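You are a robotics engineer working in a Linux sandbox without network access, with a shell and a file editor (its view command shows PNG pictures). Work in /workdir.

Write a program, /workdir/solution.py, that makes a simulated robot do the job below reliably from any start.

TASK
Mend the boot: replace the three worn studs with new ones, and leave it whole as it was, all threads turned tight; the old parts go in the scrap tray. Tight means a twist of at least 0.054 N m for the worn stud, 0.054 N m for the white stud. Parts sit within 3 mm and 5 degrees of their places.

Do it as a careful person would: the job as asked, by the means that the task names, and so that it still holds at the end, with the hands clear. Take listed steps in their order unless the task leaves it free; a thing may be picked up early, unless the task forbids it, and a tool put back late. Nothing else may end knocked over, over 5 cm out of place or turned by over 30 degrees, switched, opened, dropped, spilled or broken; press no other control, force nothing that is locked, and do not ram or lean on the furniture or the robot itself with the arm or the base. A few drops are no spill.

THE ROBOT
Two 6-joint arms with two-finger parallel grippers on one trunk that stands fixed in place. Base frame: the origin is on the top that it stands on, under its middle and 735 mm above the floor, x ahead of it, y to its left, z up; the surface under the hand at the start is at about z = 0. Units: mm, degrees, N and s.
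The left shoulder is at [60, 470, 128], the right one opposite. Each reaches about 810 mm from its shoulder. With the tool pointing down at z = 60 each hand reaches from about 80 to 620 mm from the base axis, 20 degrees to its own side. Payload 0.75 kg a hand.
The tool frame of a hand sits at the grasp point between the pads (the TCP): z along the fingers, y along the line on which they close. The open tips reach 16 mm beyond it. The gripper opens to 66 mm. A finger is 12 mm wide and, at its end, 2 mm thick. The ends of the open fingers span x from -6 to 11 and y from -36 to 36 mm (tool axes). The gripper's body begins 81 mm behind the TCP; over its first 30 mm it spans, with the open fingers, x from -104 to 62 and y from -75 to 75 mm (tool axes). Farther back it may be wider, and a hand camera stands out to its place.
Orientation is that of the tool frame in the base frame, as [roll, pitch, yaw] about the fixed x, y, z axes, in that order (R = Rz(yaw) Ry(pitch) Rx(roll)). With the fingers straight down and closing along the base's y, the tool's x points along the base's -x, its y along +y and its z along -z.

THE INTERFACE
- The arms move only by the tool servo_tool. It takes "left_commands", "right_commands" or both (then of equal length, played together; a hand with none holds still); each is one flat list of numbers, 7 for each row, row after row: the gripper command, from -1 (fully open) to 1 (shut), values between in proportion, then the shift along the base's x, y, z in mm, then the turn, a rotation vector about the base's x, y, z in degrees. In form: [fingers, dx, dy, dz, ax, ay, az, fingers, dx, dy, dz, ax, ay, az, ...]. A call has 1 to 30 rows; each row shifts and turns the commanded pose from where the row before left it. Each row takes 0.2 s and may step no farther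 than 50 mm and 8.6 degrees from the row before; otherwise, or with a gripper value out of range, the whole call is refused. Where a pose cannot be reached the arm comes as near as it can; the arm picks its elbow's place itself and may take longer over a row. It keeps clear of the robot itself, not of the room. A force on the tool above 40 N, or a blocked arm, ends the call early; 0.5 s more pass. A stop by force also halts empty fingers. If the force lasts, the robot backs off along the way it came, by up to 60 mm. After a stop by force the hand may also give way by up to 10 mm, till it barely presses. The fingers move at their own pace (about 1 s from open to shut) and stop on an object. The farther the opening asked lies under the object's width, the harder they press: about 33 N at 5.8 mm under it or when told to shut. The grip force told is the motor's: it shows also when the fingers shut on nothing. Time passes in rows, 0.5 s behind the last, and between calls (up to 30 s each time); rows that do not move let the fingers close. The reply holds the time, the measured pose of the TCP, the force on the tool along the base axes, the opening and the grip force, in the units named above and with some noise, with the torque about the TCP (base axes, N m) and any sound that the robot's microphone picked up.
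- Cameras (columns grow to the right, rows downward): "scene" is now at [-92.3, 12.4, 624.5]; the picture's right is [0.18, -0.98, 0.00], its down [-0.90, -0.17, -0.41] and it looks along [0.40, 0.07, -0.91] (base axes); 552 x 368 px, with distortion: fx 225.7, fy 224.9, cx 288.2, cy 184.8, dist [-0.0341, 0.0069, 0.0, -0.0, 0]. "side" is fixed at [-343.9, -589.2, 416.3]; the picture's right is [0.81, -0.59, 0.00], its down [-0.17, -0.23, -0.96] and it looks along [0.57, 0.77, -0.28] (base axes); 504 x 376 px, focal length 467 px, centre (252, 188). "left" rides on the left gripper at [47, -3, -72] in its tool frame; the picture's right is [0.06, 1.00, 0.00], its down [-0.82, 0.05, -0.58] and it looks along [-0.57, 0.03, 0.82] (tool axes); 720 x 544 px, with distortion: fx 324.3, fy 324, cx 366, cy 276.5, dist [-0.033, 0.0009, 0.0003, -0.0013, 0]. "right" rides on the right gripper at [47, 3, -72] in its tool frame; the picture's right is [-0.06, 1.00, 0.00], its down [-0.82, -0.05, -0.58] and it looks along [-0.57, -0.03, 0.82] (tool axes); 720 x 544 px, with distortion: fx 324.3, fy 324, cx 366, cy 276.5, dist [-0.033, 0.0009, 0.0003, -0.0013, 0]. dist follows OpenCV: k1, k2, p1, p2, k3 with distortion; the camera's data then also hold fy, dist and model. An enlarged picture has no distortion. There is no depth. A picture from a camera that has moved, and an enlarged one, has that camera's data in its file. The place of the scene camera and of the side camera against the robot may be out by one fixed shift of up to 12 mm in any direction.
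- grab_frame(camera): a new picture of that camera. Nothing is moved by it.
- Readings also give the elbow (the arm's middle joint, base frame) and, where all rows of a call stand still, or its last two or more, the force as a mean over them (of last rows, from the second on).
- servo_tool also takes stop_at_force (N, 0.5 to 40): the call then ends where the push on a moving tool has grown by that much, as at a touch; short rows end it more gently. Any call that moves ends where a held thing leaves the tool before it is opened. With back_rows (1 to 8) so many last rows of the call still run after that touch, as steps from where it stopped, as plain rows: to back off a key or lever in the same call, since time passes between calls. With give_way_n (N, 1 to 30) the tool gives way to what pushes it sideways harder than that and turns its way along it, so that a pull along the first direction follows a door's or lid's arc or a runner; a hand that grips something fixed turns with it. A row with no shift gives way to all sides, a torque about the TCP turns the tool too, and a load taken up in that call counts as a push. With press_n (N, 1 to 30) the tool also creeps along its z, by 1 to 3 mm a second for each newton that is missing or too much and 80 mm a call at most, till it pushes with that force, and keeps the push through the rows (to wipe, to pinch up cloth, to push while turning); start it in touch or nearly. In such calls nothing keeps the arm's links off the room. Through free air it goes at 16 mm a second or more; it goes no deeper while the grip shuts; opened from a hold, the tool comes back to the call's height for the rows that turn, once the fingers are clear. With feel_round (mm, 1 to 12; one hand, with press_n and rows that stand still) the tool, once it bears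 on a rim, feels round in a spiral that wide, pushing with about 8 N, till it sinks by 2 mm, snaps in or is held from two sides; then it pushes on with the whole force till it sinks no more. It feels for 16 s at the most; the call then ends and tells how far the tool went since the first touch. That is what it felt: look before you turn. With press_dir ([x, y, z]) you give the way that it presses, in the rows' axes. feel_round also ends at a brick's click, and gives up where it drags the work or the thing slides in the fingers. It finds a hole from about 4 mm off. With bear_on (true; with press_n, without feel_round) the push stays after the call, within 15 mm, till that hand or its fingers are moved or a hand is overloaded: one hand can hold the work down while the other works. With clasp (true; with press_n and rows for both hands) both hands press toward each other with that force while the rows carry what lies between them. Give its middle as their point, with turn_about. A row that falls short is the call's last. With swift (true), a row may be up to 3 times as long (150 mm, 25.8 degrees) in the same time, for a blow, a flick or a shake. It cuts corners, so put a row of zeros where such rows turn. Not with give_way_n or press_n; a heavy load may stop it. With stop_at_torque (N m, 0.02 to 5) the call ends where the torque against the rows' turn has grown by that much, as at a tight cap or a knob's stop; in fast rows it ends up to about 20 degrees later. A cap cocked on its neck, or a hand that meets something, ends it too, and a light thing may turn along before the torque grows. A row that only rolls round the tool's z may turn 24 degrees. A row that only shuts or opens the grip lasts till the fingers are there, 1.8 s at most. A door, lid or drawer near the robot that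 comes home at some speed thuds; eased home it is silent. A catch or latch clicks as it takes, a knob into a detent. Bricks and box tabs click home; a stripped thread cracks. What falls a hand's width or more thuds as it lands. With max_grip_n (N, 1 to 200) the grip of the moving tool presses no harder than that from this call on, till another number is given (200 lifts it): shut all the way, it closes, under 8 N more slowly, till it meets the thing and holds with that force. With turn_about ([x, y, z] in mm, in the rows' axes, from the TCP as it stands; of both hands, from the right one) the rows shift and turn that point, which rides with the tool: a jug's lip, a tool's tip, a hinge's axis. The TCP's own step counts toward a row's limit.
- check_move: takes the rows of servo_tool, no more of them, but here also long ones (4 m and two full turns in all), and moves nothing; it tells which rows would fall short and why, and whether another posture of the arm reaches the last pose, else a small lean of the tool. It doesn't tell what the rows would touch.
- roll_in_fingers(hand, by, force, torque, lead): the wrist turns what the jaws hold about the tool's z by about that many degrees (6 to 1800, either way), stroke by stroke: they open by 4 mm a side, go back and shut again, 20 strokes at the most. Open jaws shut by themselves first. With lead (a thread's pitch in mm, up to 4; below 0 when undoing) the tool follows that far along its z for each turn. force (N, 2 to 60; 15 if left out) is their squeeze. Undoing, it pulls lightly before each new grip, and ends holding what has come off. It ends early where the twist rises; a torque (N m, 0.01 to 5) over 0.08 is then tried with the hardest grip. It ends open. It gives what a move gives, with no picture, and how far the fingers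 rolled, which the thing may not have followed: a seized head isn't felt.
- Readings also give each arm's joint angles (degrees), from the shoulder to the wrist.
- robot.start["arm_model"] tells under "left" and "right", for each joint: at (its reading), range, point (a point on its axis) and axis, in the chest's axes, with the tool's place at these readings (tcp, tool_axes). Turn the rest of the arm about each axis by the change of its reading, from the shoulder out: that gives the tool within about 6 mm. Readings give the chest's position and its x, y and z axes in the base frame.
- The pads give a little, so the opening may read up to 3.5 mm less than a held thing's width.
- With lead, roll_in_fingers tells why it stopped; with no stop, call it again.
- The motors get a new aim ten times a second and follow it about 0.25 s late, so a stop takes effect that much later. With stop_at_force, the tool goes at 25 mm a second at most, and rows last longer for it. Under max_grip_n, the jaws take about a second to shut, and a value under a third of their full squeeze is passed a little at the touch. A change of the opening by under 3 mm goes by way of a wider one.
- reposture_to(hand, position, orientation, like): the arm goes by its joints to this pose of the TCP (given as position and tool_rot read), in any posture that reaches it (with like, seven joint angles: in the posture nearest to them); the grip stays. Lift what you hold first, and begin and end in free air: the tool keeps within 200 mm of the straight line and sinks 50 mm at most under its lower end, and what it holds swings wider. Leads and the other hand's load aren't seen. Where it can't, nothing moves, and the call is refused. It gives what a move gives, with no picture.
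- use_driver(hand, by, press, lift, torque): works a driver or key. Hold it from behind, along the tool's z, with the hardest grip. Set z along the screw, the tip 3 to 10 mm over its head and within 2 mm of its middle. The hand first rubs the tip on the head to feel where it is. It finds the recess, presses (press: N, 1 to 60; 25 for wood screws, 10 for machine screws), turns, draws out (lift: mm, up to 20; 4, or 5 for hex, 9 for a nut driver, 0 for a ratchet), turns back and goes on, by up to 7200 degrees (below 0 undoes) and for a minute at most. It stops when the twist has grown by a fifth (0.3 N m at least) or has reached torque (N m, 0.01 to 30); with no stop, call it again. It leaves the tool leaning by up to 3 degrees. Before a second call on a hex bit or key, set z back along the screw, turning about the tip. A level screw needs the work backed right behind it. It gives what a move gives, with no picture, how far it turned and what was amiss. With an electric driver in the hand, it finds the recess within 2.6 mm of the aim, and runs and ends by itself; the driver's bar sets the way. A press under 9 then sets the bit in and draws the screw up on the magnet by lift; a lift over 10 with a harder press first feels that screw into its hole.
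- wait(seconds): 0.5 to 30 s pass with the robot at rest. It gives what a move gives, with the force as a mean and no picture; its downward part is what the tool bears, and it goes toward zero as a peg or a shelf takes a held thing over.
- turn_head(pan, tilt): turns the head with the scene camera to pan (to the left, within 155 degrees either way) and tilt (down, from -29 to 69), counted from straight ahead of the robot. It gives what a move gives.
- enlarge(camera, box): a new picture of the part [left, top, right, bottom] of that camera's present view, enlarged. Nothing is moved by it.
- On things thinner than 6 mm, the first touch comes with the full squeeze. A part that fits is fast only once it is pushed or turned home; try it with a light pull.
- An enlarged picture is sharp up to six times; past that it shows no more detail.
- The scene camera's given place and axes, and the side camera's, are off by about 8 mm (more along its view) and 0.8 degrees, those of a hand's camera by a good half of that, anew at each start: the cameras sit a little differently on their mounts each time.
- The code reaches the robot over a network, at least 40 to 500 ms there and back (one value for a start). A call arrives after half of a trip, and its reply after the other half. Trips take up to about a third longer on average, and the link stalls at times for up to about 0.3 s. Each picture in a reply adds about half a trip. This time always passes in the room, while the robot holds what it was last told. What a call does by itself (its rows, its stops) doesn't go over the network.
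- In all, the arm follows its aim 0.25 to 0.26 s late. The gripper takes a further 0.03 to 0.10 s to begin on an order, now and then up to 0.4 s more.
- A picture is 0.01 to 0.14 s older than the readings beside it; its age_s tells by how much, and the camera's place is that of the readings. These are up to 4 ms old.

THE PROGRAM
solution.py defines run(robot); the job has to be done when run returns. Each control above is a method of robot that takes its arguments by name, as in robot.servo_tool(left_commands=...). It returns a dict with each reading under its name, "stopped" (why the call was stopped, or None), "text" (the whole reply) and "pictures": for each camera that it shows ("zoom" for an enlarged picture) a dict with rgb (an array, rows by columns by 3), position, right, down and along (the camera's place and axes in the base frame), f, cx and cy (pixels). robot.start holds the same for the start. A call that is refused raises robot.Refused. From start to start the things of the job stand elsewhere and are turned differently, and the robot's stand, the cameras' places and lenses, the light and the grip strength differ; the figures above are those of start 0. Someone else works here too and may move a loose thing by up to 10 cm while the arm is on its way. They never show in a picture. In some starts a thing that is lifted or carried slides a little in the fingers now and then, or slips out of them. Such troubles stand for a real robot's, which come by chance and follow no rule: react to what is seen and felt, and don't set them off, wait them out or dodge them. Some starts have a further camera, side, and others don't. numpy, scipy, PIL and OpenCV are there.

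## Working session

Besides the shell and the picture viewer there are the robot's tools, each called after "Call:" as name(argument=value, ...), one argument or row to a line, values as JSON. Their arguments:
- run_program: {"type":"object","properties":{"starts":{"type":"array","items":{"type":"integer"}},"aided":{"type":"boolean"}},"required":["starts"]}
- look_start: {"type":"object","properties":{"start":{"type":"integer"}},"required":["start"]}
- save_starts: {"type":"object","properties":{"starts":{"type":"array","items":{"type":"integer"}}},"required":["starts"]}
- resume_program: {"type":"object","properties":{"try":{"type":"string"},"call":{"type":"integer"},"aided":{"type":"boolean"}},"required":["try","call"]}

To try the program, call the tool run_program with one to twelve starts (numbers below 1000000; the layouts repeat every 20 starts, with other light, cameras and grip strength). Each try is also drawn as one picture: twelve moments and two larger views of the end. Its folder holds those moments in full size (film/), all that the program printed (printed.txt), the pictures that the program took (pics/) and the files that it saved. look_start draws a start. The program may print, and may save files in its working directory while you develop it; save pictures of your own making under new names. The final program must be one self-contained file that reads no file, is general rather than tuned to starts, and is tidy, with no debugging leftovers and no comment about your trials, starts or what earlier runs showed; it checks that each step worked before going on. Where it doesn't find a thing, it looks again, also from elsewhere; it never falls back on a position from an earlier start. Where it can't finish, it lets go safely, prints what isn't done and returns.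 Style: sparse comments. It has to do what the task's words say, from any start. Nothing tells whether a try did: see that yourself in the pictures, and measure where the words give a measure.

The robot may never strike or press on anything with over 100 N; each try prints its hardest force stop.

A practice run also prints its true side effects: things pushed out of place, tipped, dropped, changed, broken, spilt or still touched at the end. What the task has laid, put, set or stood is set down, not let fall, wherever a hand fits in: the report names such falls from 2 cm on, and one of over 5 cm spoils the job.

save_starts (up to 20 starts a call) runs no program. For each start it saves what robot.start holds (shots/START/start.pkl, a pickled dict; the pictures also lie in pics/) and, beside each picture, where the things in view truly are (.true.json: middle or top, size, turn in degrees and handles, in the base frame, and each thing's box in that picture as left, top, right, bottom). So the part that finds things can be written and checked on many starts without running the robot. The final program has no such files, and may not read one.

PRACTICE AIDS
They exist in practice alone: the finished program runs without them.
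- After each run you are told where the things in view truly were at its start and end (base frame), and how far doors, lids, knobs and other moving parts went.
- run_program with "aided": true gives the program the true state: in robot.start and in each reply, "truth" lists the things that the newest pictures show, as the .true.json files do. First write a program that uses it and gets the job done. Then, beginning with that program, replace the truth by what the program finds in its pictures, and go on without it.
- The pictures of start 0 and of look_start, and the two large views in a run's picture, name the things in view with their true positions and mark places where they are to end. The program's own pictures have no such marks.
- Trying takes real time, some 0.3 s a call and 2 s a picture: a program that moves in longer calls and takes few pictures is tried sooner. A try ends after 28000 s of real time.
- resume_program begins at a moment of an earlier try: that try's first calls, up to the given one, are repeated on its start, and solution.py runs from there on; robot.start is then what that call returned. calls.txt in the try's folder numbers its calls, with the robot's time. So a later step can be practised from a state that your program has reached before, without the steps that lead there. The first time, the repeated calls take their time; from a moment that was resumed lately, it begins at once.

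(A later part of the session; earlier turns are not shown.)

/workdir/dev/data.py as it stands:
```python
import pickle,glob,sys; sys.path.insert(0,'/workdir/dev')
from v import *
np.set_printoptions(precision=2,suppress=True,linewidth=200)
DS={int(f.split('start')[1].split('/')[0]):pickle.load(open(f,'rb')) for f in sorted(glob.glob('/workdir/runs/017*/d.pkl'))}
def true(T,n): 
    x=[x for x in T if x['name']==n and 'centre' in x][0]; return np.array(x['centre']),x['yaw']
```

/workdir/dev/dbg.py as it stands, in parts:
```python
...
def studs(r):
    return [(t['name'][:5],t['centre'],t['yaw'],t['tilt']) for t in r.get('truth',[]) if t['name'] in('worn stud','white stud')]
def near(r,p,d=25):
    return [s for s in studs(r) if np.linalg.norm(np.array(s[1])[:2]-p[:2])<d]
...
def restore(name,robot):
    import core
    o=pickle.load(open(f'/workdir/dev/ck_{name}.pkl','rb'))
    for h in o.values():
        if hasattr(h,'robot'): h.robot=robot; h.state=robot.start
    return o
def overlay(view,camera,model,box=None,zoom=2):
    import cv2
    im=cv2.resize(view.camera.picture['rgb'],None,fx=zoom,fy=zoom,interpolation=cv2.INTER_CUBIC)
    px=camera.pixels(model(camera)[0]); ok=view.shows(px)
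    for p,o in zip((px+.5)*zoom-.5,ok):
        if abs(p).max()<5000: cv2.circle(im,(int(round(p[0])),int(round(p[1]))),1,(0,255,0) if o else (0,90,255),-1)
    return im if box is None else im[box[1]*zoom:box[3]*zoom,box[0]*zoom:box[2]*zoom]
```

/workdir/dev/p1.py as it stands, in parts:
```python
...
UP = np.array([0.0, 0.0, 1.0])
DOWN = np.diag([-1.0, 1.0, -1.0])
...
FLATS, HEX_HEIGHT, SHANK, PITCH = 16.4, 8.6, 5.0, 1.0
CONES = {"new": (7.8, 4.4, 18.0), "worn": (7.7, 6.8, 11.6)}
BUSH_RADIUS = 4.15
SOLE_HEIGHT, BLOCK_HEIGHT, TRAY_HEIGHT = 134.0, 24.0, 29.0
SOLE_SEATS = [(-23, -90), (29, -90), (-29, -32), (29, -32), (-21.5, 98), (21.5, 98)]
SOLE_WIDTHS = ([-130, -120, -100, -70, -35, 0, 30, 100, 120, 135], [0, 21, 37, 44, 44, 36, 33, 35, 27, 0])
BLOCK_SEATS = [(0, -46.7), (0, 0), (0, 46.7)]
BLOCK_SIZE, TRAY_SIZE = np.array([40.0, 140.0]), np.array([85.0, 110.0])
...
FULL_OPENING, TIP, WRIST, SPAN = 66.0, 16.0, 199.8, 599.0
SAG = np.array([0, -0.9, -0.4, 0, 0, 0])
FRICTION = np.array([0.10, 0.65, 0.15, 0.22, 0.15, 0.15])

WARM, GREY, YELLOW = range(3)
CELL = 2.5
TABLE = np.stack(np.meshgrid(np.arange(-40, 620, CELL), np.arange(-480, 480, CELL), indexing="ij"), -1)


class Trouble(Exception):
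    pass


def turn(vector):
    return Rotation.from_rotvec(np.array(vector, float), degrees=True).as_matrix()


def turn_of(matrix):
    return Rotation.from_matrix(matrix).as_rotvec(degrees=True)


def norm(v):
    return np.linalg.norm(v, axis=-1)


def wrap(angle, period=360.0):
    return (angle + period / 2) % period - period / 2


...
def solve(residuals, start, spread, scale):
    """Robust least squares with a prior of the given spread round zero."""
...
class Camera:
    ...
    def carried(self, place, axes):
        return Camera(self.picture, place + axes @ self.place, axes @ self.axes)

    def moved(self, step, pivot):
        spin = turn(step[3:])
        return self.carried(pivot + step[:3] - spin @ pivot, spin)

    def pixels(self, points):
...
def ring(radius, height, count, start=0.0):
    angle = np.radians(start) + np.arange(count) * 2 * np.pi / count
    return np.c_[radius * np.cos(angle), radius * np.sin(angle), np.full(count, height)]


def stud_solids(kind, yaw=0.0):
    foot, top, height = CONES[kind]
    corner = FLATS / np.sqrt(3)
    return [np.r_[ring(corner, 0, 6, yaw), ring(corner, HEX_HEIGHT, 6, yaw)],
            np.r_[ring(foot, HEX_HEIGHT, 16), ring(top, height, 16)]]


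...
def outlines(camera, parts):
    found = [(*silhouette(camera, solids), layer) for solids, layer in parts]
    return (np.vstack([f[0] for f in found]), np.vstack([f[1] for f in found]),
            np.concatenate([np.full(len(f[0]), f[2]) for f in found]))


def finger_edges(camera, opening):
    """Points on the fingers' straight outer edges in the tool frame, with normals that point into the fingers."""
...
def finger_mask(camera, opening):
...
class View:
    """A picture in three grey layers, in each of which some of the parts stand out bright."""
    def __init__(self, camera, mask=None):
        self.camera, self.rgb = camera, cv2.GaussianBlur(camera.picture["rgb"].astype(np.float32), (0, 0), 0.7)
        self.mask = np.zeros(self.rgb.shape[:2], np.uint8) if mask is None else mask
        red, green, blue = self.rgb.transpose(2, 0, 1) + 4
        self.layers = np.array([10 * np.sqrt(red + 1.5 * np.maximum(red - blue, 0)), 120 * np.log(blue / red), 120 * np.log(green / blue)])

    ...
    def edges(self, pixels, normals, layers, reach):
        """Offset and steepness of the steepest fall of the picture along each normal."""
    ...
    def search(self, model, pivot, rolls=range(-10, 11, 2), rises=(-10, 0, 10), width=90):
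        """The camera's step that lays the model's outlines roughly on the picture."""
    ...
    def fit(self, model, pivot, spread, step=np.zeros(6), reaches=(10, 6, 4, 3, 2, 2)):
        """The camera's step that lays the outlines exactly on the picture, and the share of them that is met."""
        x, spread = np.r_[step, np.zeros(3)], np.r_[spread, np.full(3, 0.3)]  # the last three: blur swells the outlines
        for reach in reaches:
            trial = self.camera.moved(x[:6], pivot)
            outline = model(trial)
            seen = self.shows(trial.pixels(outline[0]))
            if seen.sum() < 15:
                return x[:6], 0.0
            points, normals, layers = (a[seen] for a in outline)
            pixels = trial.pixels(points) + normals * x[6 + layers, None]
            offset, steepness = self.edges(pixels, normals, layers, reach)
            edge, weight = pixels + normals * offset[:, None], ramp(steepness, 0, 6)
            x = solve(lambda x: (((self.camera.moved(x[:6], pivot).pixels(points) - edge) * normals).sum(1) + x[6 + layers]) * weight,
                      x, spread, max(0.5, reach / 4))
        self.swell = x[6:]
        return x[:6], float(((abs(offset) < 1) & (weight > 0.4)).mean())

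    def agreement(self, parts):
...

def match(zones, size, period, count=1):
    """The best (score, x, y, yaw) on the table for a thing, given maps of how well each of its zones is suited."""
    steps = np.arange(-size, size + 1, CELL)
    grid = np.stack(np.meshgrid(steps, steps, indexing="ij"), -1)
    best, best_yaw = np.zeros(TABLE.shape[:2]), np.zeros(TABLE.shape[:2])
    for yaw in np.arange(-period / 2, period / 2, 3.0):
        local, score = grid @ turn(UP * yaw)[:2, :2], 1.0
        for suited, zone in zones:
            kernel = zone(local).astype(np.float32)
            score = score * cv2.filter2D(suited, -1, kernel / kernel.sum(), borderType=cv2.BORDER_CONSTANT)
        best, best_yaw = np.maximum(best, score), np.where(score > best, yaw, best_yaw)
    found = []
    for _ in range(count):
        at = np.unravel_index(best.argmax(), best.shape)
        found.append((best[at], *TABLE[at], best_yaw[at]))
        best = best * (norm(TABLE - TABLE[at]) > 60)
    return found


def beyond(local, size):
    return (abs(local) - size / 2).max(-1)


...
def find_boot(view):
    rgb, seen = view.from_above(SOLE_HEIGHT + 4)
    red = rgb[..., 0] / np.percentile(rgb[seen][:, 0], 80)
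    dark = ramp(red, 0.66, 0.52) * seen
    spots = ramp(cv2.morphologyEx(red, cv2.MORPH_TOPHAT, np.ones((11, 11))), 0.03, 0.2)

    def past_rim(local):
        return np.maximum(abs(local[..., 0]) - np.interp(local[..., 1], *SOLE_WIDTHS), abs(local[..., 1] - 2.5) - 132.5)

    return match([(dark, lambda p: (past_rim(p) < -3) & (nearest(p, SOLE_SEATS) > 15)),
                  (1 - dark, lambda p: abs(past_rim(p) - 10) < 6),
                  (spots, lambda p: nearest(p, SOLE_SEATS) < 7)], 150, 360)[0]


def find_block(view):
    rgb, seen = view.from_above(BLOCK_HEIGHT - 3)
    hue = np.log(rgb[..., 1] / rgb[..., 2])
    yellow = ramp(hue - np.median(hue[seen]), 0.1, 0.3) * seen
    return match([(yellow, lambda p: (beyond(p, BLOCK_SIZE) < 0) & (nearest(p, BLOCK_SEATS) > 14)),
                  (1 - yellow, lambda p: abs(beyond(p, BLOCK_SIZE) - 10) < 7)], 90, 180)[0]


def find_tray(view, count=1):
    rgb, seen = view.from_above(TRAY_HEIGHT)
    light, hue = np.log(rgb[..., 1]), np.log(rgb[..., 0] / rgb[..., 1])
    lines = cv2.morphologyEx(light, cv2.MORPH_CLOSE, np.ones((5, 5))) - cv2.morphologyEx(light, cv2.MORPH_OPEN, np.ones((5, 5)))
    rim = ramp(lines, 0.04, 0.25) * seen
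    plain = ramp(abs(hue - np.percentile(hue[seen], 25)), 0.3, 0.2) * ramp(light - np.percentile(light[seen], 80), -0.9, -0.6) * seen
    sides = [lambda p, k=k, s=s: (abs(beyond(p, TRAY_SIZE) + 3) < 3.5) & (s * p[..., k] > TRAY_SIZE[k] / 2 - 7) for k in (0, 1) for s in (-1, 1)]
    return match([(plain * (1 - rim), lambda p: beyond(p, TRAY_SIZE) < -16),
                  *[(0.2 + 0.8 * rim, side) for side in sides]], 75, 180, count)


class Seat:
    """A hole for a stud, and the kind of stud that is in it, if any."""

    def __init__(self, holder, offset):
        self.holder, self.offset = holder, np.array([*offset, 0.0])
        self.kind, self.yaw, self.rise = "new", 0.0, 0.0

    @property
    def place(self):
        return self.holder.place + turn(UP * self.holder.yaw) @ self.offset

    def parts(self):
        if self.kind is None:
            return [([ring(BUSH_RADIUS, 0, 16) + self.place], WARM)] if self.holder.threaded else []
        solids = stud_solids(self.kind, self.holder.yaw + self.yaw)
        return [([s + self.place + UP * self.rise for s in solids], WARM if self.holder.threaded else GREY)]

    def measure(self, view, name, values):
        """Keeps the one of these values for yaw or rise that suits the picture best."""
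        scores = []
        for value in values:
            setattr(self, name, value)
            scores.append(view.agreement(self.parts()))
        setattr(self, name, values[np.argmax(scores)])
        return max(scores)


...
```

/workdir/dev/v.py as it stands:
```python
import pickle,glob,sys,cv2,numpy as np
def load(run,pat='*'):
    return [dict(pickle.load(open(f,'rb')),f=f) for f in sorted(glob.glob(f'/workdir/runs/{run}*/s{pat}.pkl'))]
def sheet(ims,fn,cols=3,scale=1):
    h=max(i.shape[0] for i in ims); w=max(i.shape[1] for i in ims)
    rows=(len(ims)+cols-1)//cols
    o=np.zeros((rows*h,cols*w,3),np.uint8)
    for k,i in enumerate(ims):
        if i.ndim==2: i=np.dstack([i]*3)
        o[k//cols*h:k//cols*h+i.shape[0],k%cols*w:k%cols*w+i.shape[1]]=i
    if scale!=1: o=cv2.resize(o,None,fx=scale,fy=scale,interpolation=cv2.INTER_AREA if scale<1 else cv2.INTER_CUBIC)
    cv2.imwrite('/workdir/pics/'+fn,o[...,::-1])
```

```bash
cd /workdir/dev && python3 - <<'E'
s=open('p1.py').read()
s=s.replace("WARM, GREY, YELLOW = range(3)","WARM, GREY, BLUE = range(3)")
s=s.replace("120 * np.log(green / blue)])","10 * np.sqrt(blue)])").replace("red, green, blue = self.rgb","red, _, blue = self.rgb")
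s=s.replace("(0, -46.7), (0, 0), (0, 46.7)","(0, -47.1), (0, 0), (0, 47.1)")
s=s.replace("        self.swell = x[6:]\n","")
s=s.replace("CELL = 2.5","CELL = 3.0")
s=s[:s.index("class Seat:")]
open('p1.py','w').write(s)
E
cat > p2.py <<'E'
from p1 import *  #D
from dbg import *  #D
class Seat:
    """A hole for a stud, and the kind of stud that is in it, if any."""

    def __init__(self, holder, offset):
        self.holder, self.offset = holder, np.array([*offset, 0.0])
        self.kind, self.yaw, self.rise, self.tight = "unknown", 0.0, 0.0, True

    @property
    def place(self):
        return self.holder.place + turn(UP * self.holder.yaw) @ self.offset

    def parts(self):
        if self.kind is None:
            return [([ring(BUSH_RADIUS, 0, 16) + self.place], WARM)] if self.holder.threaded else []
        solids = stud_solids("new" if self.kind == "new" else "worn", self.holder.yaw + self.yaw)
        layer = GREY if not self.holder.threaded else BLUE if self.kind == "new" else WARM
        return [([s + self.place + UP * self.rise for s in solids], layer)]

    def measure(self, view, name, values):
        """Keeps the one of these values for yaw or rise that suits the picture best."""
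        old, scores = getattr(self, name), []
        for value in values:
            setattr(self, name, value)
            scores.append(view.agreement(self.parts()))
        setattr(self, name, values[np.argmax(scores)] if max(scores) > 0.3 else old)
        return max(scores)

    def kind_shown(self, view):
        zones = (np.r_[ring(2, 10, 8), ring(5, 10, 16)], ring(3.4, 0, 16), ring(17, -5 * self.holder.threaded, 24))
        colours = [view.colours(zone + self.place) for zone in zones]
        if min(map(len, colours)) < 10:
            return self.kind
        body, bush, ground = (np.log(np.median(c, 0)) for c in colours)
        body, bush = body - ground, bush - ground
        log("   colour", self.offset[:2], self.kind, body, bush)  #D
        if not self.holder.threaded:
            return "new" if body[2] - body[0] > 0.3 else None
        if bush[1] - bush[2] > 0.55 and bush[1] > body[1] + 0.15:
            return None
        return "new" if body[2] > 0.4 and body[0] - body[2] < 0.25 else "worn"


class Holder:
    """The boot, or the block that holds the new studs."""

    def __init__(self, name, height, offsets, finder):
        self.name, self.height, self.finder, self.threaded = name, height, finder, name == "boot"
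        self.place, self.yaw = None, 0.0
        self.seats = [Seat(self, offset) for offset in offsets]

    def model(self, camera):
        parts = [part for seat in self.seats for part in seat.parts()]
        if not self.threaded:
            corners = np.array([(x, y, 0) for x in (-0.5, 0.5) for y in (-0.5, 0.5)]) * [*BLOCK_SIZE, 0]
            parts.append(([corners @ turn(UP * self.yaw).T + self.place], WARM))
        return outlines(camera, parts)

    def holding(self, kind):
        return [seat for seat in self.seats if seat.kind == kind]


class Hand:
    """One arm. Its aim is the commanded joints; shift and spin carry its readings over to what its camera sees."""

    def __init__(self, robot, side):
        self.robot, self.side, self.state = robot, side, robot.start
        model, chest = robot.start["arm_model"][side], np.array(robot.start["chest position"], float)
        self.home = np.array(model["at"])[JOINTS]
        self.points, self.axes = np.array(model["point"])[JOINTS] + chest, np.array(model["axis"])[JOINTS]
        self.axes /= norm(self.axes)[:, None]
        self.home_pose = np.array(model["tcp"]) + chest, Rotation.from_matrix(np.array(model["tool_axes"]).T).as_matrix()
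        self.shoulder = self.points[1]
        camera, (place, axes) = Camera(robot.start["pictures"][side]), self.reading()
        self.mount = axes.T @ (camera.place - place), axes.T @ camera.axes
        self.shift, self.spin = np.zeros(3), np.eye(3)
        self.lag = np.array([SAG - FRICTION, SAG + FRICTION])
        self.grip, self.aim = -1.0, None
        self.load, self.load_pose = None, None

    def read(self, name):
        return np.array(self.state[f"{self.side}_{name}"], float)

    def reading(self):
        return self.read("position"), Rotation.from_euler("xyz", self.read("tool_rot"), degrees=True).as_matrix()

    def joints(self):
        return self.inverse(*self.reading(), self.read("joint angles")[JOINTS])

    def pose(self):
        place, axes = self.reading()
        return place + self.shift, self.spin @ axes

    def yaw(self):
        jaws = self.pose()[1][:, 1]
        return np.degrees(np.arctan2(-jaws[0], jaws[1]))

    def bearing(self, place):
        """The tool's yaw at this place with the wrist unrolled."""
        out, jaws = place - self.shift - self.shoulder, self.spin[:, 1]
        return np.degrees(np.arctan2(out[1], out[0]) + np.arctan2(-jaws[0], jaws[1]))

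    def twist(self):
        return -self.read("torque") @ self.reading()[1][:, 2]

    def forward(self, joints):
        spin, shift, axes, points = np.eye(3), np.zeros(3), [], []
        for axis, point, step in zip(self.axes, self.points, turn(self.axes * (joints - self.home)[:, None])):
            axes.append(spin @ axis)
            points.append(spin @ point + shift)
            spin, shift = spin @ step, shift + spin @ (point - step @ point)
        place = spin @ self.home_pose[0] + shift
        jacobian = np.r_[np.radians(np.cross(axes, place - np.array(points))).T, np.array(axes).T]
        return place, spin @ self.home_pose[1], jacobian

    def inverse(self, place, axes, joints):
        for _ in range(40):
            here, facing, jacobian = self.forward(joints)
            step = np.linalg.solve(jacobian, np.r_[place - here, turn_of(axes @ facing.T)])
            joints = joints + step / max(1, abs(step[:5]).max() / 12)
            joints[2] = max(joints[2], STRAIGHT_ELBOW + 3)
            if abs(step).max() < 0.01:
                break
        return joints

    def overreach(self, place, axes, span=SPAN):
        """The turn by which the tool has to lean for the arm to reach this pose, given as it is read."""
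        out, along = place - self.shoulder, axes[:, 2]
        allowed = np.arccos(np.clip((out @ out + WRIST ** 2 - span ** 2) / (2 * norm(out) * WRIST), -1, 1))
        axis = np.cross(along, out)
        return axis / norm(axis) * np.degrees(max(0, np.arccos(along @ out / norm(out)) - allowed))

    def as_read(self, place, axes):
        return place - self.shift, self.spin.T @ axes

    def joints_for(self, place, axes):
        place, axes = self.as_read(place, axes)
        joints = self.inverse(place, turn(self.overreach(place, axes)) @ axes, self.joints())
        return np.r_[joints[:5], wrap(joints[5])]

    def call(self, control, **arguments):
        self.state = getattr(self.robot, control)(**arguments)

    def take_aim(self):
        """Commands the pose that the arm is in, so that the command is known."""
        self.aim = self.joints() + self.lag.mean(0)
        place, axes, _ = self.forward(self.aim)
        try:
            self.call("reposture_to", hand=self.side, position=place.tolist(), like=self.read("joint angles").tolist(),
                      orientation=Rotation.from_matrix(axes).as_euler("xyz", degrees=True).tolist())
        except self.robot.Refused:
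            log("   refused aim")  #D
            self.aim = self.joints()

    def follow(self, aims, **options):
        """Leads the command through these joint angles. Returns why the arm was stopped, if it was."""
        rows, pose = [], self.forward(self.aim)
        for start, end in zip([self.aim, *aims], aims):
            goal, rolling = self.forward(end), abs(end - start)[:5].max() < 0.1
            count = int(max(norm(goal[0] - pose[0]) / 44, norm(turn_of(goal[1] @ pose[1].T)) / (22 if rolling else 8))) + 1
            for joints in np.linspace(start, end, count + 1)[1:]:
                goal = self.forward(joints)
                rows.append([self.grip, *(goal[0] - pose[0]), *turn_of(goal[1] @ pose[1].T)])
                pose = goal
        for first in range(0, len(rows), 30):
            self.call("servo_tool", **{f"{self.side}_commands": np.ravel(rows[first:first + 30]).tolist()}, **options)
            stopped = self.state["stopped"]
            if stopped:
                log("   STOP", stopped)  #D
                self.take_aim()
                return stopped
        self.aim = np.array(aims[-1])
        return None

    def move(self, aims):
        stopped = self.follow(aims)
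        if stopped:
            raise Trouble(f"the {self.side} arm was {stopped}")

    def set_opening(self, opening, **options):
        self.grip = float(np.clip(1 - 2 * opening / FULL_OPENING, -1, 1))
        self.follow([self.aim], **options)

    def rolled(self, angle):
        """Aims that roll the tool about its own axis by this angle of its joint."""
        return list(np.linspace(self.aim, self.aim + np.eye(6)[5] * angle, int(abs(angle) / 21) + 2)[1:])

    def travel(self, place, axes, pace=35.0):
        goal = self.joints_for(place, axes) + self.lag.mean(0)
        path = self.rolled(goal[5] - self.aim[5]) if abs(goal[5] - self.aim[5]) > 45 else [self.aim]
        start, end = self.forward(path[-1])[0], self.forward(goal)[0]
        shares = np.linspace(0, 1, int(norm(end - start) / pace) + 3)[1:]
        for share, joints in [(s, path[-1] + (goal - path[-1]) * s) for s in (*shares[:-1], shares[-2:].mean(), 1)]:
            point, facing = start + (end - start) * share, self.forward(joints)[1]
            path.append(self.inverse(point, turn(self.overreach(point, facing, SPAN + 1.5)) @ facing, joints))
        self.move(path)

    def gap_to(self, place, axes):
        (place, axes), (here, facing) = self.as_read(place, axes), self.reading()
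        return np.r_[place - here, turn_of(turn(self.overreach(place, axes)) @ axes @ facing.T)]

    def led(self, wanted):
        """Aims that lead the joints through their friction and on by these angles."""
        start = self.joints()
        lag = np.where(wanted == 0, self.lag.mean(0), np.where(wanted > 0, self.lag[1], self.lag[0]))
        count = int(np.ceil(max(2, norm((self.forward(start)[2] @ wanted)[:3]) / 4, abs(wanted).max() / 2)))
        return [start + lag + wanted * share for share in (*np.sin(np.linspace(0, np.pi / 2, count + 1)[1:]), 1)]

    def by_joints(self, used, gap):
        """The angles by which only these joints close the first so many parts of the gap."""
        wanted = np.zeros(6)
        wanted[used] = np.linalg.solve(self.forward(self.joints())[2][:len(used), used], gap[:len(used)])
        return wanted

    def push(self, height):
        """Pulls up or presses down by a spring's worth of so many mm. Returns how far the tool rose."""
        before, wanted = self.read("position"), self.by_joints([1, 3, 4], UP * height)
        self.move(self.led(wanted * (abs(wanted) > 0.2)))
        return (self.read("position") - before)[2]

    def relax(self):
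        self.move([self.joints() + self.lag.mean(0)])

    def settle(self, place, axes, across=0.6, along=1.2, lean=1.2):
        """Short moves, each with as few joints as will do, until the tool is at this pose."""
        def miss(gap):
            return max(norm(gap[:2]) / across, abs(gap[2]) / along, norm(gap[3:5]) / lean, abs(gap[5]) / 3)

        for attempt in range(12):
            gap, start = self.gap_to(place, axes), self.joints()
            if miss(gap) < 1 + max(0, attempt - 5) / 6:
                log("   settled", attempt, gap)  #D
                return
            options = [self.by_joints(used, gap) for used in ([3, 4], [1, 3, 4])]
            options = [wanted for wanted in options if miss(gap - self.forward(start)[2] @ wanted) < 0.9]
            wanted = options[0] if options else self.joints_for(place, axes) - start
            wanted[abs(wanted) < 0.05] = 0
            self.move(self.led(wanted) + [start + wanted + self.lag.mean(0)])
            self.lag[(wanted > 0).astype(int), range(6)] += 0.3 * np.clip(start + wanted - self.joints(), -0.3, 0.3) * (wanted != 0)
            self.lag = np.clip(self.lag, SAG + np.outer([-2.2, 0.2], FRICTION), SAG + np.outer([-0.2, 2.2], FRICTION))
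        log("   unsettled", gap, self.lag)  #D
        raise Trouble(f"the {self.side} hand does not get to its place")

    def snapshot(self):
        return Camera(self.robot.grab_frame(camera=self.side)["pictures"][self.side], *self.mount)

    def calibrate(self):
        """Finds how the camera sits on its mount from the fingers' edges. Returns the share of them that is met."""
        camera, opening = self.snapshot(), float(self.read("grip_width"))
        step, met = View(camera).fit(lambda c: finger_edges(c, opening), camera.place, [3, 3, 3, 0.1, 0.1, 0.1],
                                     reaches=(30, 25, 15, 8, 4, 3, 2))
        log("mount", self.side, step, met)  #D
        if met > 0.8:
            camera = camera.moved(step, camera.place)
            self.mount = camera.place, camera.axes
        return met

    def view(self):
        """A new picture, placed in the base frame. The pose of a held stud is measured anew in it."""
        camera = self.snapshot()
        view = View(camera, finger_mask(camera, float(self.read("grip_width"))))
        if self.load:
            self.measure_load(view)
            corners = camera.pixels(np.vstack(self.load_solids()))
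            cv2.fillConvexPoly(view.mask, cv2.convexHull(np.int32(corners)), 1)
            view.mask = cv2.dilate(view.mask, np.ones((5, 5), np.uint8))
        view.camera = camera.carried(*self.pose())
        return view

    def load_solids(self):
        place, axes = self.load_pose
        return [solid @ axes.T + place for solid in stud_solids(self.load)]

    def measure_load(self, view):
        place, axes = self.load_pose
        parts, pivot = [(self.load_solids(), BLUE if self.load == "new" else WARM)], place + axes[:, 2] * 4
        step, met = view.fit(lambda c: outlines(c, parts), pivot, [1.5, 0.3, 1.5, 0.3, 3, 0.5], reaches=(8, 5, 3, 2))
        log("   load", step, round(met, 2), place, np.degrees(axes[0, 2]).round(1))  #D
        if met > 0.4:
            back = turn(step[3:]).T
            self.load_pose = pivot + back @ (place - pivot - step[:3]), back @ axes

    def look(self, holder, **search):
        """Corrects the hand's pose by a picture of the holder. Returns the picture, or None if the holder is not there."""
        view, pivot = self.view(), self.pose()[0]
        step = view.search(holder.model, pivot, **search) if search else np.zeros(6)
        spread = [10, 10, 10, 4, 4, 4] if search.get("width", 0) > 60 else [4, 4, 3, 0.7, 0.7, 1.5] if search else [1.5, 1.5, 1.5, 0.4, 0.4, 0.6]
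        step, met = view.fit(holder.model, pivot, spread, step)
        log("look", self.side, holder.name, step, round(met, 2), "->", self.shift + step[:3], turn_of(turn(step[3:]) @ self.spin))  #D
        keep(view, view.camera.moved(step, pivot), holder.model, self)  #D
        if met < 0.5:
            return None
        self.shift, self.spin = self.shift + step[:3], turn(step[3:]) @ self.spin
        view.camera = view.camera.moved(step, pivot)
        return view
E
cat > p3.py <<'E'
from p2 import *  #D
def tool_axes(yaw, lean=0.0):
    """The tool pointing down, with the wrist leaning towards the camera's side."""
    return turn(UP * yaw) @ DOWN @ turn([0, -lean, 0])


def grasp_pose(seat, yaw, lean):
    axes = tool_axes(yaw, lean)
    return seat.place + UP * (seat.rise + GRIP_HEIGHT + 4 * np.sin(np.radians(lean))) - axes @ PINCH, axes


def lean_needed(hand, seat):
    for lean in range(0, 40, 2):
        axes = [tool_axes(hand.bearing(seat.place) + side, lean) for side in (-35, 35)]
        if not any(hand.overreach(*hand.as_read(seat.place + UP * (SHANK + GRIP_HEIGHT) - a @ PINCH, a)).any() for a in axes):
            break
    return lean


class Repair:
    def __init__(self, robot):
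        self.robot = robot
        self.hands = [Hand(robot, "left"), Hand(robot, "right")]
        self.boot = Holder("boot", SOLE_HEIGHT, SOLE_SEATS, find_boot)
        self.block = Holder("stud block", BLOCK_HEIGHT, BLOCK_SEATS, find_block)
        self.tray, self.scrapped = None, 0
        self.fetcher = self.scrapper = self.relay = None
        self.busy, self.over = None, None

    # Getting about

    def rest_place(self, hand):
        return np.array([300.0, np.sign(hand.shoulder[1]) * 440, 260])

    def rise(self, hand):
        place, axes = hand.pose()
        if place[2] < SAFE_HEIGHT - 15:
            hand.travel(np.r_[place[:2], SAFE_HEIGHT], axes, pace=25)

    def fly(self, hand, place, axes):
        if self.busy not in (None, hand):
            self.park()
        self.busy = hand
        self.rise(hand)
        hand.travel(np.r_[place[:2], max(place[2], SAFE_HEIGHT)], axes)
        if place[2] < SAFE_HEIGHT:
            hand.travel(place, axes, pace=20)

    def park(self):
        if self.busy:
            self.fly(self.busy, self.rest_place(self.busy), DOWN)
        self.busy = self.over = None

    def clearance(self, place, axes):
        """How far the gripper's body stays from the boot."""
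        body = (BODY @ axes.T + place - self.boot.place) @ turn(UP * self.boot.yaw)
        aside = np.hypot(body[:, 0], body[:, 1] - np.clip(body[:, 1], -86, 91)) - 44
        return np.maximum(aside, body[:, 2] - CONES["new"][2]).min()

    def stand_over(self, hand, place, yaw, height):
        """Brings the camera upright over a place, or as near to it as the arm reaches."""
        axes = tool_axes(hand.bearing(place) + wrap(yaw - hand.bearing(place), 180))
        place = np.r_[place[:2], height] - 15 * axes[:, 0]
        inward = np.r_[0, np.sign(hand.shoulder[1]) * 10, 0]
        for _ in range(8):
            place = place + inward * hand.overreach(*hand.as_read(place, axes)).any()
        self.fly(hand, place, axes)

    # Finding things

    def prepare(self):
        for hand in self.hands:
            hand.take_aim()
            hand.set_opening(FULL_OPENING)
            for back, pitch, yaw in ((0, -15, 0), (40, -25, 35), (80, -5, -35), (0, -30, 0)):
                self.fly(hand, self.rest_place(hand) - [back, 0, 55], turn([0, pitch, 0]) @ tool_axes(yaw))
                if hand.calibrate() > 0.8:
                    break
            else:
                raise Trouble(f"the {hand.side} camera does not show the fingers")
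        self.locate(self.boot, self.block)
        self.fetcher, self.scrapper = sorted(self.hands, key=lambda hand: norm(hand.shoulder - self.block.place))
        self.survey(self.fetcher, self.block)
        self.survey(self.fetcher, self.boot)
        self.survey(self.scrapper, self.boot)
        worn = self.boot.holding("worn")
        if len(worn) != 3 or self.boot.holding(None):
            raise Trouble("the boot does not show three worn studs")
        self.relay = min(worn, key=lambda seat: max(norm(hand.shoulder - seat.place) for hand in self.hands))

    def locate(self, *holders):
        """Finds the holders roughly with the head's camera."""
        self.park()
        for pan, tilt in ((0, 62), (20, 52), (-20, 52), (0, 69)):
            self.robot.turn_head(pan=pan, tilt=tilt)
            view = View(Camera(self.robot.grab_frame(camera="scene")["pictures"]["scene"]))
            found = [holder.finder(view) for holder in holders]
            log("locate", np.array(found))  #D
            if all(score > 0.15 for score, *_ in found):
                for holder, (_, x, y, yaw) in zip(holders, found):
                    holder.place, holder.yaw = np.array([x, y, holder.height]), yaw
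                return
        raise Trouble(f"the {' or the '.join(holder.name for holder in holders)} is not to be seen")

    def survey(self, hand, holder):
        """Looks at the whole holder from above: where it is and what is in its seats."""
        for attempt in range(3):
            if attempt:
                self.locate(holder)
            self.stand_over(hand, holder.place, holder.yaw, holder.height + 120 + 20 * attempt)
            view = hand.look(holder, width=90)
            if view:
                break
        else:
            raise Trouble(f"the {hand.side} camera does not find the {holder.name}")
        for seat in holder.seats:
            kind = seat.kind_shown(view)
            if kind != seat.kind:
                log("   KIND", holder.name, seat.offset, seat.kind, "->", kind)  #D
                seat.kind, seat.rise, seat.tight = kind, 0.0, seat.kind == "unknown"
                if kind:
                    seat.measure(view, "yaw", np.arange(-30, 30, 3.0))
        if norm(hand.shift[:2]) > 15:
            holder.place[:2] -= hand.shift[:2]
            hand.shift[:2] = 0
        self.over = holder

    def hover(self, hand, seat, pose):
        """Comes down in steps over a seat, looking at each. The pose is a function of what has been seen."""
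        if (self.busy, self.over) != (hand, seat.holder):
            self.survey(hand, seat.holder)
        place, axes = pose()
        self.fly(hand, place + UP * 40, axes)
        view = hand.look(seat.holder, rolls=(-3, 0, 3), rises=(0,), width=45)
        if not view:
            raise Trouble(f"the {seat.holder.name} is not where it was")
        if seat.kind_shown(view) != seat.kind:
            raise Trouble(f"a seat of the {seat.holder.name} does not hold what it should")
        if seat.kind:
            seat.measure(view, "yaw", seat.yaw + np.arange(-30, 30, 2.0))
        place, axes = pose()
        hand.settle(place + UP * 18, axes, 1.5, 3, 2)
        self.watch(hand, seat.holder)

    def watch(self, hand, holder):
        view = hand.look(holder) or hand.look(holder, rolls=(-3, 0, 3), rises=(0,), width=30)
        if not view:
            raise Trouble(f"the {holder.name} is not where it was")
        return view

    def spot_tray(self, hand):
        """Ends with the hand's camera over the tray."""
        ways = [(0, 220), (130, 60), (110, 240), (-110, 200), (130, -120), (0, 330), (-120, 0)]
        places = [self.boot.place + [x, y * np.sign(hand.shoulder[1]), 0] for x, y in ways]
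        places = [np.r_[np.clip(p[0], 110, 450), p[1:]] for p in places]
        if self.tray:
            places.insert(0, self.tray[0])
        self.over = None
        for _ in range(len(places) + 3):
            if not places:
                break
            place = places.pop(0)
            self.stand_over(hand, place, 0, 240)
            view = hand.view()
            score, x, y, yaw = find_tray(view)
            log("tray", score, x, y, yaw)  #D
            if score > 0.4 and norm(place[:2] - [x, y]) < 70:
                self.tray = np.array([x, y, 0.0]), yaw
                return view
            if score > 0.2 and norm(place[:2] - [x, y]) > 20:
                places.insert(0, np.array([x, y, 0.0]))
        raise Trouble("the scrap tray is not to be seen")

    # Working on a stud

    def swing(self, hand, seat, way):
        """The lean, and the yaws at which a stroke begins and ends. Way is 1 to undo and -1 to do up."""
        lean = lean_needed(hand, seat)
        half, bearing = 30 if lean else 150, hand.bearing(seat.place)
        start = bearing - way * (half - 25)
        return lean, start + wrap(seat.holder.yaw + seat.yaw - start, 60), bearing + way * half

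    def close_on(self, hand, seat, pose):
        for _ in range(4):
            hand.settle(*pose(), 1.2, 1.5)
            view = self.watch(hand, seat.holder)
            seat.measure(view, "yaw", seat.yaw + np.arange(-8, 9, 2.0))
            if seat.holder.threaded:
                seat.measure(view, "rise", np.clip(seat.rise + np.arange(-1, 1.1, 0.25), 0, SHANK))
            hand.settle(*pose(), 0.7, 1.2)
            hand.set_opening(0, max_grip_n=GRIP_FORCE)
            log("closed", hand.read("grip_width"), hand.read("grip_force"), hand.gap_to(*pose()), seat.yaw, seat.rise, near(hand.state, seat.place))  #D
            if self.has_flats(hand) and norm(hand.gap_to(*pose())[:2]) < 2.5:
                return
            hand.set_opening(OPEN)
            seat.measure(self.watch(hand, seat.holder), "yaw", seat.yaw + np.arange(-30, 30, 2.0))
        raise Trouble("the fingers do not get hold of a stud")

    def has_flats(self, hand):
        return FLATS - 2.2 < hand.read("grip_width") < FLATS + 0.2

    def stroke(self, hand, seat, end, **options):
        """Turns the gripped stud until the tool has this yaw."""
        (place, axes), before = hand.pose(), hand.joints()
        bearing = hand.bearing(seat.place)
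        angle = end - bearing - wrap(hand.yaw() - bearing)
        if axes[2, 2] < -np.cos(np.radians(3)) and not lean_needed(hand, seat):
            aims = hand.rolled(angle * np.sign(hand.axes[5] @ -hand.home_pose[1][:, 2]))
        else:
            spins = [turn(UP * a) for a in np.linspace(0, angle, int(abs(angle) / 6) + 2)]
            path = np.array([hand.joints_for(seat.place + spin @ (place - seat.place), spin @ axes) for spin in spins])
            press = np.eye(6)[1] * max(0, hand.aim[1] - before[1] - hand.lag[1, 1])
            aims = list(path[1:] + np.where(np.diff(path, axis=0) > 0, hand.lag[1], hand.lag[0]) + press)
        stopped = hand.follow(aims, **options)
        turned = wrap(hand.yaw() - bearing) - (end - bearing - angle)
        if self.has_flats(hand):
            seat.yaw = wrap(hand.yaw() - seat.holder.yaw, 60)
            seat.rise = float(np.clip(seat.rise + turned / 360 * PITCH, 0, SHANK))
        log("stroke", round(turned), hand.read("grip_width"), round(hand.twist(), 2), hand.pose()[0] - seat.place, hand.state["time"], near(hand.state, seat.place))  #D
        return stopped

    def let_go(self, hand):
        hand.relax()
        hand.set_opening(OPEN)
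        hand.load = None

    def regrip(self, hand, seat, way):
        def pose():
            lean, start, _ = self.swing(hand, seat, way)
            return grasp_pose(seat, start, lean)

        if (self.busy, self.over) != (hand, self.boot) or norm(hand.pose()[0] - seat.place) > 40:
            hand.set_opening(OPEN)
            self.hover(hand, seat, pose)
        elif lean_needed(hand, seat):
            self.stroke(hand, seat, self.swing(hand, seat, way)[1])
        else:
            hand.move(hand.rolled(hand.joints_for(*pose())[5] - hand.aim[5]))
        self.close_on(hand, seat, pose)

    def take_up(self, hand, seat, pose):
        """Notes that the stud has left its seat, gripped at this pose of the tool, and lifts it clear."""
        place, axes = pose
        along = axes.T @ UP * [1, 0, 1]
        along /= norm(along)
        hand.load, seat.kind = seat.kind, None
        hand.load_pose = axes.T @ (seat.place + UP * seat.rise - place) * [1, 0, 1], np.c_[np.cross([0, 1, 0], along), [0, 1, 0], along]
        hand.travel(place + UP * 30, axes, pace=6)
        self.check_load(hand)

    def check_load(self, hand):
        if hand.read("grip_width") < 6:
            hand.load = None
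            raise Trouble("a stud has slipped from the fingers")

    def unscrew(self, hand, seat):
        for _ in range(10 if not lean_needed(hand, seat) else 40):
            self.regrip(hand, seat, 1)
            seat.tight = False
            self.stroke(hand, seat, self.swing(hand, seat, 1)[2])
            if self.has_flats(hand):
                pose, rose = hand.pose(), hand.push(PULL)
                log("pull", round(rose, 1), hand.read("grip_width"))  #D
                if rose > PULL / 3 and self.has_flats(hand):
                    return self.take_up(hand, seat, pose)
            self.let_go(hand)
        raise Trouble("a stud does not come out")

    def fetch(self, hand, lean):
        """Takes a new stud from the block, with the gripper's body clear of the boot."""
        hand.set_opening(OPEN)
        self.survey(hand, self.block)
        options = []
        for seat in self.block.holding("new"):
            bearing = hand.bearing(seat.place)
            for sixth in range(6):
                roll = wrap(self.block.yaw + seat.yaw + 60 * sixth - bearing)
                for extra in range(0, 25, 5):
                    pose = grasp_pose(seat, bearing + roll, lean + extra)
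                    room = self.clearance(*pose)
                    if abs(roll) < 160 and room > 9 and not hand.overreach(*hand.as_read(*pose)).any():
                        options.append((extra + abs(roll) / 100 - min(room, 30) / 10, seat, bearing + roll, lean + extra))
        if not options:
            raise Trouble("no new stud can be had from the block")
        _, seat, yaw, lean = min(options, key=lambda option: option[0])

        def pose():
            return grasp_pose(seat, yaw + wrap(self.block.yaw + seat.yaw - yaw, 60), lean)

        log("fetch", seat.offset, yaw, lean, self.clearance(*pose()))  #D
        self.hover(hand, seat, pose)
        self.close_on(hand, seat, pose)
        gripped = hand.pose()
        hand.push(PULL)
        self.take_up(hand, seat, gripped)

    def start_thread(self, hand, seat):
        """Sets the held stud on the seat and turns it in until it holds against a pull."""
        def pose(height=SHANK, aside=np.zeros(3)):
            place, axes = hand.load_pose
            slanted = abs(axes[0, 2]) > np.sin(np.radians(3)) or lean_needed(hand, seat)
            yaw = hand.bearing(seat.place) + (35 if slanted else 60)
            tool = turn(UP * (yaw + 180)) @ np.diag([-1.0, -1.0, 1.0]) @ axes.T
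            return seat.place + aside + UP * height - tool @ place, tool

        self.hover(hand, seat, pose)
        for aside in (np.zeros(3), np.zeros(3), *ring(1.0, 0, 4), *ring(1.8, 0, 6, 30)):
            hand.settle(*pose(SHANK + 4, aside), 1.0, 1.5)
            self.watch(hand, self.boot)
            self.check_load(hand)
            hand.settle(*pose(SHANK + 3.5, aside), 0.4, 1.3)
            hand.push(hand.gap_to(*pose(SHANK - PRESS))[2])
            gap = hand.gap_to(*pose(SHANK, aside))
            if gap[2] < -0.8:
                hand.push(gap[2] - PRESS)
                gap = hand.gap_to(*pose(SHANK, aside))
            log("pressed", gap, near(hand.state, seat.place))  #D
            slanted = wrap(hand.yaw() - hand.bearing(seat.place)) < 48
            seat.rise = SHANK - 0.4
            self.stroke(hand, seat, hand.bearing(seat.place) - (35 if slanted else 150))
            self.check_load(hand)
            rose = hand.push(PULL)
            log("pull", round(rose, 1), hand.read("grip_width"))  #D
            if rose < PULL / 4 and self.has_flats(hand):
                seat.kind, seat.tight = hand.load, False
                return self.let_go(hand)
            hand.travel(*pose(SHANK + 10), pace=6)
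        raise Trouble("a stud does not find its thread")

    def tighten(self, hand, seat):
        free = []
        for _ in range(12 if not lean_needed(hand, seat) else 45):
            self.regrip(hand, seat, -1)
            stopped = self.stroke(hand, seat, self.swing(hand, seat, -1)[2], stop_at_torque=STOP_TORQUE)
            if not stopped and seat.rise > 1.2:
                free.append(hand.twist())
            elif self.has_flats(hand):
                seat.tight = self.snug(hand, seat, np.median(free or [0.03]), 14 if stopped else 3)
            if seat.tight:
                hand.set_opening(OPEN)
                seat.rise = 0.0
                return
            self.let_go(hand)
        raise Trouble("a stud does not get tight")

    def snug(self, hand, seat, idle, steps):
        """Turns on in small steps until the twist is safely over what is asked. Returns whether it got there."""
        way = -np.sign(hand.axes[5] @ -hand.home_pose[1][:, 2])
        for _ in range(steps):
            if way * hand.aim[5] > 170:
                break
            stopped = hand.follow([hand.aim + np.eye(6)[5] * way * 2.0] * 5)
            log("   snug", hand.joints()[5].round(1), round(hand.twist() - idle, 3), hand.read("grip_width"), near(hand.state, seat.place))  #D
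            if stopped or not self.has_flats(hand):
                break
            seat.yaw = wrap(hand.yaw() - seat.holder.yaw, 60)
            if hand.twist() - idle > FINAL_TORQUE:
                return True
        return False

    def scrap(self, hand):
        self.spot_tray(hand)
        self.check_load(hand)
        middle, yaw = self.tray
        options = []
        for along in np.roll([-22, 22, 0], -self.scrapped)[:1]:
            for across in (-8, 0, 8):
                spot = middle + turn(UP * yaw) @ [across, along, TRAY_FLOOR + SHANK + 3]
                for roll in range(-150, 151, 15):
                    for lean in range(0, 31, 10):
                        axes = tool_axes(hand.bearing(spot) + roll, lean)
                        pose = spot - axes @ hand.load_pose[0], axes
                        ahead = (BODY @ axes.T + pose[0])[:, 0].max() - self.boot.place[0] - 150
                        cost = lean / 5 + abs(roll) / 60 + abs(across) / 8 + max(0, 30 - self.clearance(*pose)) + max(0, ahead) / 10
                        options.append((cost, pose))
        place, axes = min(options, key=lambda option: option[0])[1]
        log("scrap", place, self.clearance(place, axes), turn_of(axes @ DOWN))  #D
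        self.fly(hand, place + UP * 25, axes)
        hand.settle(place, axes, 3, 2.5, 4)
        self.check_load(hand)
        hand.set_opening(OPEN - 4)
        hand.load, self.scrapped = None, self.scrapped + 1
        self.rise(hand)

    # The job

    def suits(self, hand, seat):
        """Whether this hand had better work on the seat itself than by way of the seat that both hands reach."""
        return lean_needed(hand, seat) <= max(lean_needed(h, self.relay) for h in self.hands) + 8

    def advance(self):
        """Does the next step that the state of things calls for. Returns False when none is left."""
        worn, empty = (sorted(self.boot.holding(kind), key=lambda seat: seat is not self.relay) for kind in ("worn", None))
        loose = [seat for seat in self.boot.holding("new") if not seat.tight]
        carrier = next((hand for hand in self.hands if hand.load), None)
        log("\n== step", carrier and (carrier.side, carrier.load), [(s.kind, s.tight) for s in self.boot.seats])  #D
        if carrier is self.scrapper and carrier.load == "worn":
            self.scrap(carrier)
        elif carrier:
            direct = carrier.load == "new" and (carrier is not self.fetcher or self.suits(carrier, empty[-1]))
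            self.start_thread(carrier, empty[-1] if direct else self.relay)
        elif worn:
            self.unscrew(self.scrapper if self.suits(self.scrapper, worn[0]) else self.fetcher, worn[0])
        elif self.relay in loose and empty:
            self.unscrew(self.scrapper, self.relay)
        elif loose:
            self.tighten(min(self.hands, key=lambda hand: (lean_needed(hand, loose[0]), hand is not self.busy)), loose[0])
        elif empty:
            self.fetch(self.fetcher, lean_needed(self.fetcher, empty[-1] if self.suits(self.fetcher, empty[-1]) else self.relay))
        else:
            return False
        return True


def run(robot):
    repair = Repair(robot)
    repair.prepare()
    while repair.advance():
        checkpoint(repair)  #D
    repair.survey(repair.busy, repair.boot)
    repair.park()
E
python3 - <<'E'
s=open('/workdir/dev/p1.py').read()
s=s.replace('''FRICTION = np.array([0.10, 0.65, 0.15, 0.22, 0.15, 0.15])
''','''FRICTION = np.array([0.10, 0.65, 0.15, 0.22, 0.15, 0.15])
JOINTS, STRAIGHT_ELBOW = [0, 1, 3, 4, 5, 6], 11.3
PINCH = np.array([0.5, 0.0, TIP])
BODY = np.array([(x, side * y, z) for side in (-1, 1) for x, y, z in
                 ((62, 15, -60), (25, 75, -81), (-25, 75, -81), (-104, 25, -81), (-65, 25, -81), (15, 45, -40), (-20, 45, -40))])

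# The work: mm, N and N m.
SAFE_HEIGHT, OPEN, GRIP_HEIGHT, GRIP_FORCE = 205.0, 29.0, 3.5, 20.0
PULL, PRESS = 10.0, 5.0
STOP_TORQUE, FINAL_TORQUE = 0.07, 0.13
''').replace("TRAY_HEIGHT = 134.0, 24.0, 29.0","TRAY_HEIGHT, TRAY_FLOOR = 134.0, 24.0, 29.0, 12.0")
s=s.replace("def match(zones, size, period, count=1):","def match(zones, size, period):")
s=s[:s.index("    found = []\n    for _ in range(count)")]+"    at = np.unravel_index(best.argmax(), best.shape)\n    return best[at], *TABLE[at], best_yaw[at]\n"+s[s.index("\n\ndef beyond"):]
s=s.replace("150, 360)[0]","150, 360)").replace("90, 180)[0]","90, 180)").replace("def find_tray(view, count=1)","def find_tray(view)").replace("75, 180, count)","75, 180)")
s=s.replace("np.ones((11, 11))","np.ones((9, 9))")
open('/workdir/dev/p1.py','w').write(s)
s=open('/workdir/dev/dbg.py').read().replace("    import core\n","")
s+='''
def log(*a): print(*[round(float(x),2) if isinstance(x,(float,np.floating)) else x for x in a],flush=True)
_n=[0]
def keep(view,camera,model,hand):
    import cv2,os
    from p1 import outlines
    _n[0]+=1; im=overlay(view,camera,model,zoom=1)
    if hand.load:
        c=type(camera)(camera.picture,*hand.mount)
        for p in c.pixels(outlines(c,[(hand.load_solids(),0)])[0]): cv2.circle(im,(int(p[0]+.5),int(p[1]+.5)),1,(255,0,255),-1)
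    cv2.imwrite(f'v{_n[0]:03d}.jpg',im[:400,:,::-1]); print('      pic',_n[0])
_c=[0]
def checkpoint(rep):
    _c[0]+=1; rb=rep.robot; st=[h.state for h in rep.hands]; rep.robot=None
    for h in rep.hands: h.robot=None; h.state={k:v for k,v in h.state.items() if k!='pictures'}
    pickle.dump(rep,open(f'ck{_c[0]:02d}.pkl','wb')); rep.robot=rb
    for h,s in zip(rep.hands,st): h.robot=rb; h.state=s
    print('checkpoint',_c[0],'time',max(s['time'] for s in st))
def resume(fn,robot):
    rep=pickle.load(open(fn,'rb')); rep.robot=robot
    for h in rep.hands: h.robot=robot; h.state=robot.start
    return rep
'''
open('/workdir/dev/dbg.py','w').write(s)
E
cat > ../solution.py <<'E'
import sys; sys.path.insert(0,'/workdir/dev')
from p3 import *
E
cat > t1.py <<'E'
from data import *
from p3 import *
import time
for k,d in DS.items():
    T=d['truth']; v=View(Camera(d['scene'])); t0=time.time(); out=[k]
    for f,n in ((find_boot,'boot stand'),(find_block,'stud block')):
        p,y=true(T,n); out.append(np.array(f(v))-[0,p[0],p[1],y+90])
    p,y=true(T,'scrap tray')
    for n in('tray','bootleft','block'):
        e=d[n]; loc=Camera(e['pic'],*e['mount']); hv=View(loc.carried(*e['pose']),finger_mask(loc,e['w']))
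        out.append(np.array(find_tray(hv))-[0,p[0],p[1],wrap(y+90,180)])
    print(*out,round(time.time()-t0,1))
    s=pickle.load(open(f'/workdir/shots/{k%20}/start.pkl','rb'))
    for n in('cal1left','cal1right'):
        e=d[n]; cam=Camera(e['pic'],*e['mount']); print('   ',*View(cam).fit(lambda c: finger_edges(c, float(e['w'])), cam.place, [3, 3, 3, 0.1, 0.1, 0.1],reaches=(30, 25, 15, 8, 4, 3, 2)),end='')
    print()
E
python3 t1.py
```

```text
0 [  0.49   1.   -12.     0.  ] [ 0.62  2.   -5.    0.  ] [ 0.71 -2.   -2.    3.  ] [ 0.51  1.   16.    0.  ] [   0.12  160.   -482.     -9.  ] 5.2
    [ 5.6  -1.14 -0.88  0.18 -0.   -0.21] 1.0    [-2.33 -0.92  3.07 -0.   -0.04  0.06] 1.0
15 [ 0.37 -1.    6.    0.  ] [ 0.57 -3.    1.    0.  ] [ 0.69 -2.   -2.   -1.  ] [ 0.35 -5.   -2.   -4.  ] [   0.07  214.   -377.   -169.  ] 5.1
    [ 1.26 -0.57 -4.5   0.08 -0.01 -0.09] 1.0    [ 0.85  2.64  2.19  0.09 -0.03 -0.07] 1.0
16 [ 0.41  7.   11.    0.  ] [ 0.64 -1.    9.   -3.  ] [ 0.72 -2.    3.    0.  ] [ 0.62  1.   18.    3.  ] [   0.03   -8.   -489.    -36.  ] 5.0
    [-0.74  4.21  4.72 -0.09  0.01  0.03] 0.9895833333333334    [ 2.04  1.86  2.4   0.05  0.03 -0.  ] 1.0
22 [  0.43 -18.    -3.     0.  ] [  0.69 -20.    -2.     0.  ] [0.68 3.   4.   0.  ] [  0.53  -3.   -26.     3.  ] [   0.14  219.   -446.      3.  ] 5.0
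    [ 2.95 -0.34 -1.19  0.06  0.01 -0.1 ] 1.0    [ 2.19  1.28 -1.04 -0.04  0.    0.12] 1.0
31 [ 0.42 10.    2.    0.  ] [0.52 5.   0.   0.  ] [0.65 4.   3.   0.  ] [ 0.47 25.    6.    0.  ] [   0.1  241.  -405.   -93. ] 5.0
    [ 7.18  3.65 -3.41 -0.01  0.03 -0.02] 1.0    [-2.02  2.96 11.38  0.04 -0.04 -0.02] 1.0
43 [0.46 8.   6.   0.  ] [ 0.62 12.    7.    3.  ] [ 0.79 -1.   -5.    0.  ] [ 0.51  8.    4.   -6.  ] [   0.04  179.   -419.     78.  ] 5.0
    [ 1.29  3.16  3.12 -0.01 -0.02 -0.09] 0.9895833333333334    [-1.48  3.97 -4.62 -0.04 -0.05  0.1 ] 0.9895833333333334
7 [ 0.43  3.   -6.    0.  ] [  0.61   4.   -11.    -3.  ] [ 0.55  1.    7.   -2.  ] [0.34 7.   4.   1.  ] [   0.02  190.   -176.    -14.  ] 5.2
    [ 2.37  2.42 -1.65 -0.11 -0.05  0.12] 1.0    [ 2.71 -1.87  4.07  0.18  0.01 -0.21] 1.0
9 [0.4 1.  0.  0. ] [ 0.69 -4.   -5.   -3.  ] [ 0.73  4.   -8.    3.  ] [  0.55  -5.   -26.    -3.  ] [   0.02  -17.   -488.     18.  ] 5.3
    [ 1.31  3.23  1.32 -0.03  0.04 -0.01] 0.9895833333333334    [ 1.38 -0.37  0.43  0.04 -0.01  0.03] 1.0
```

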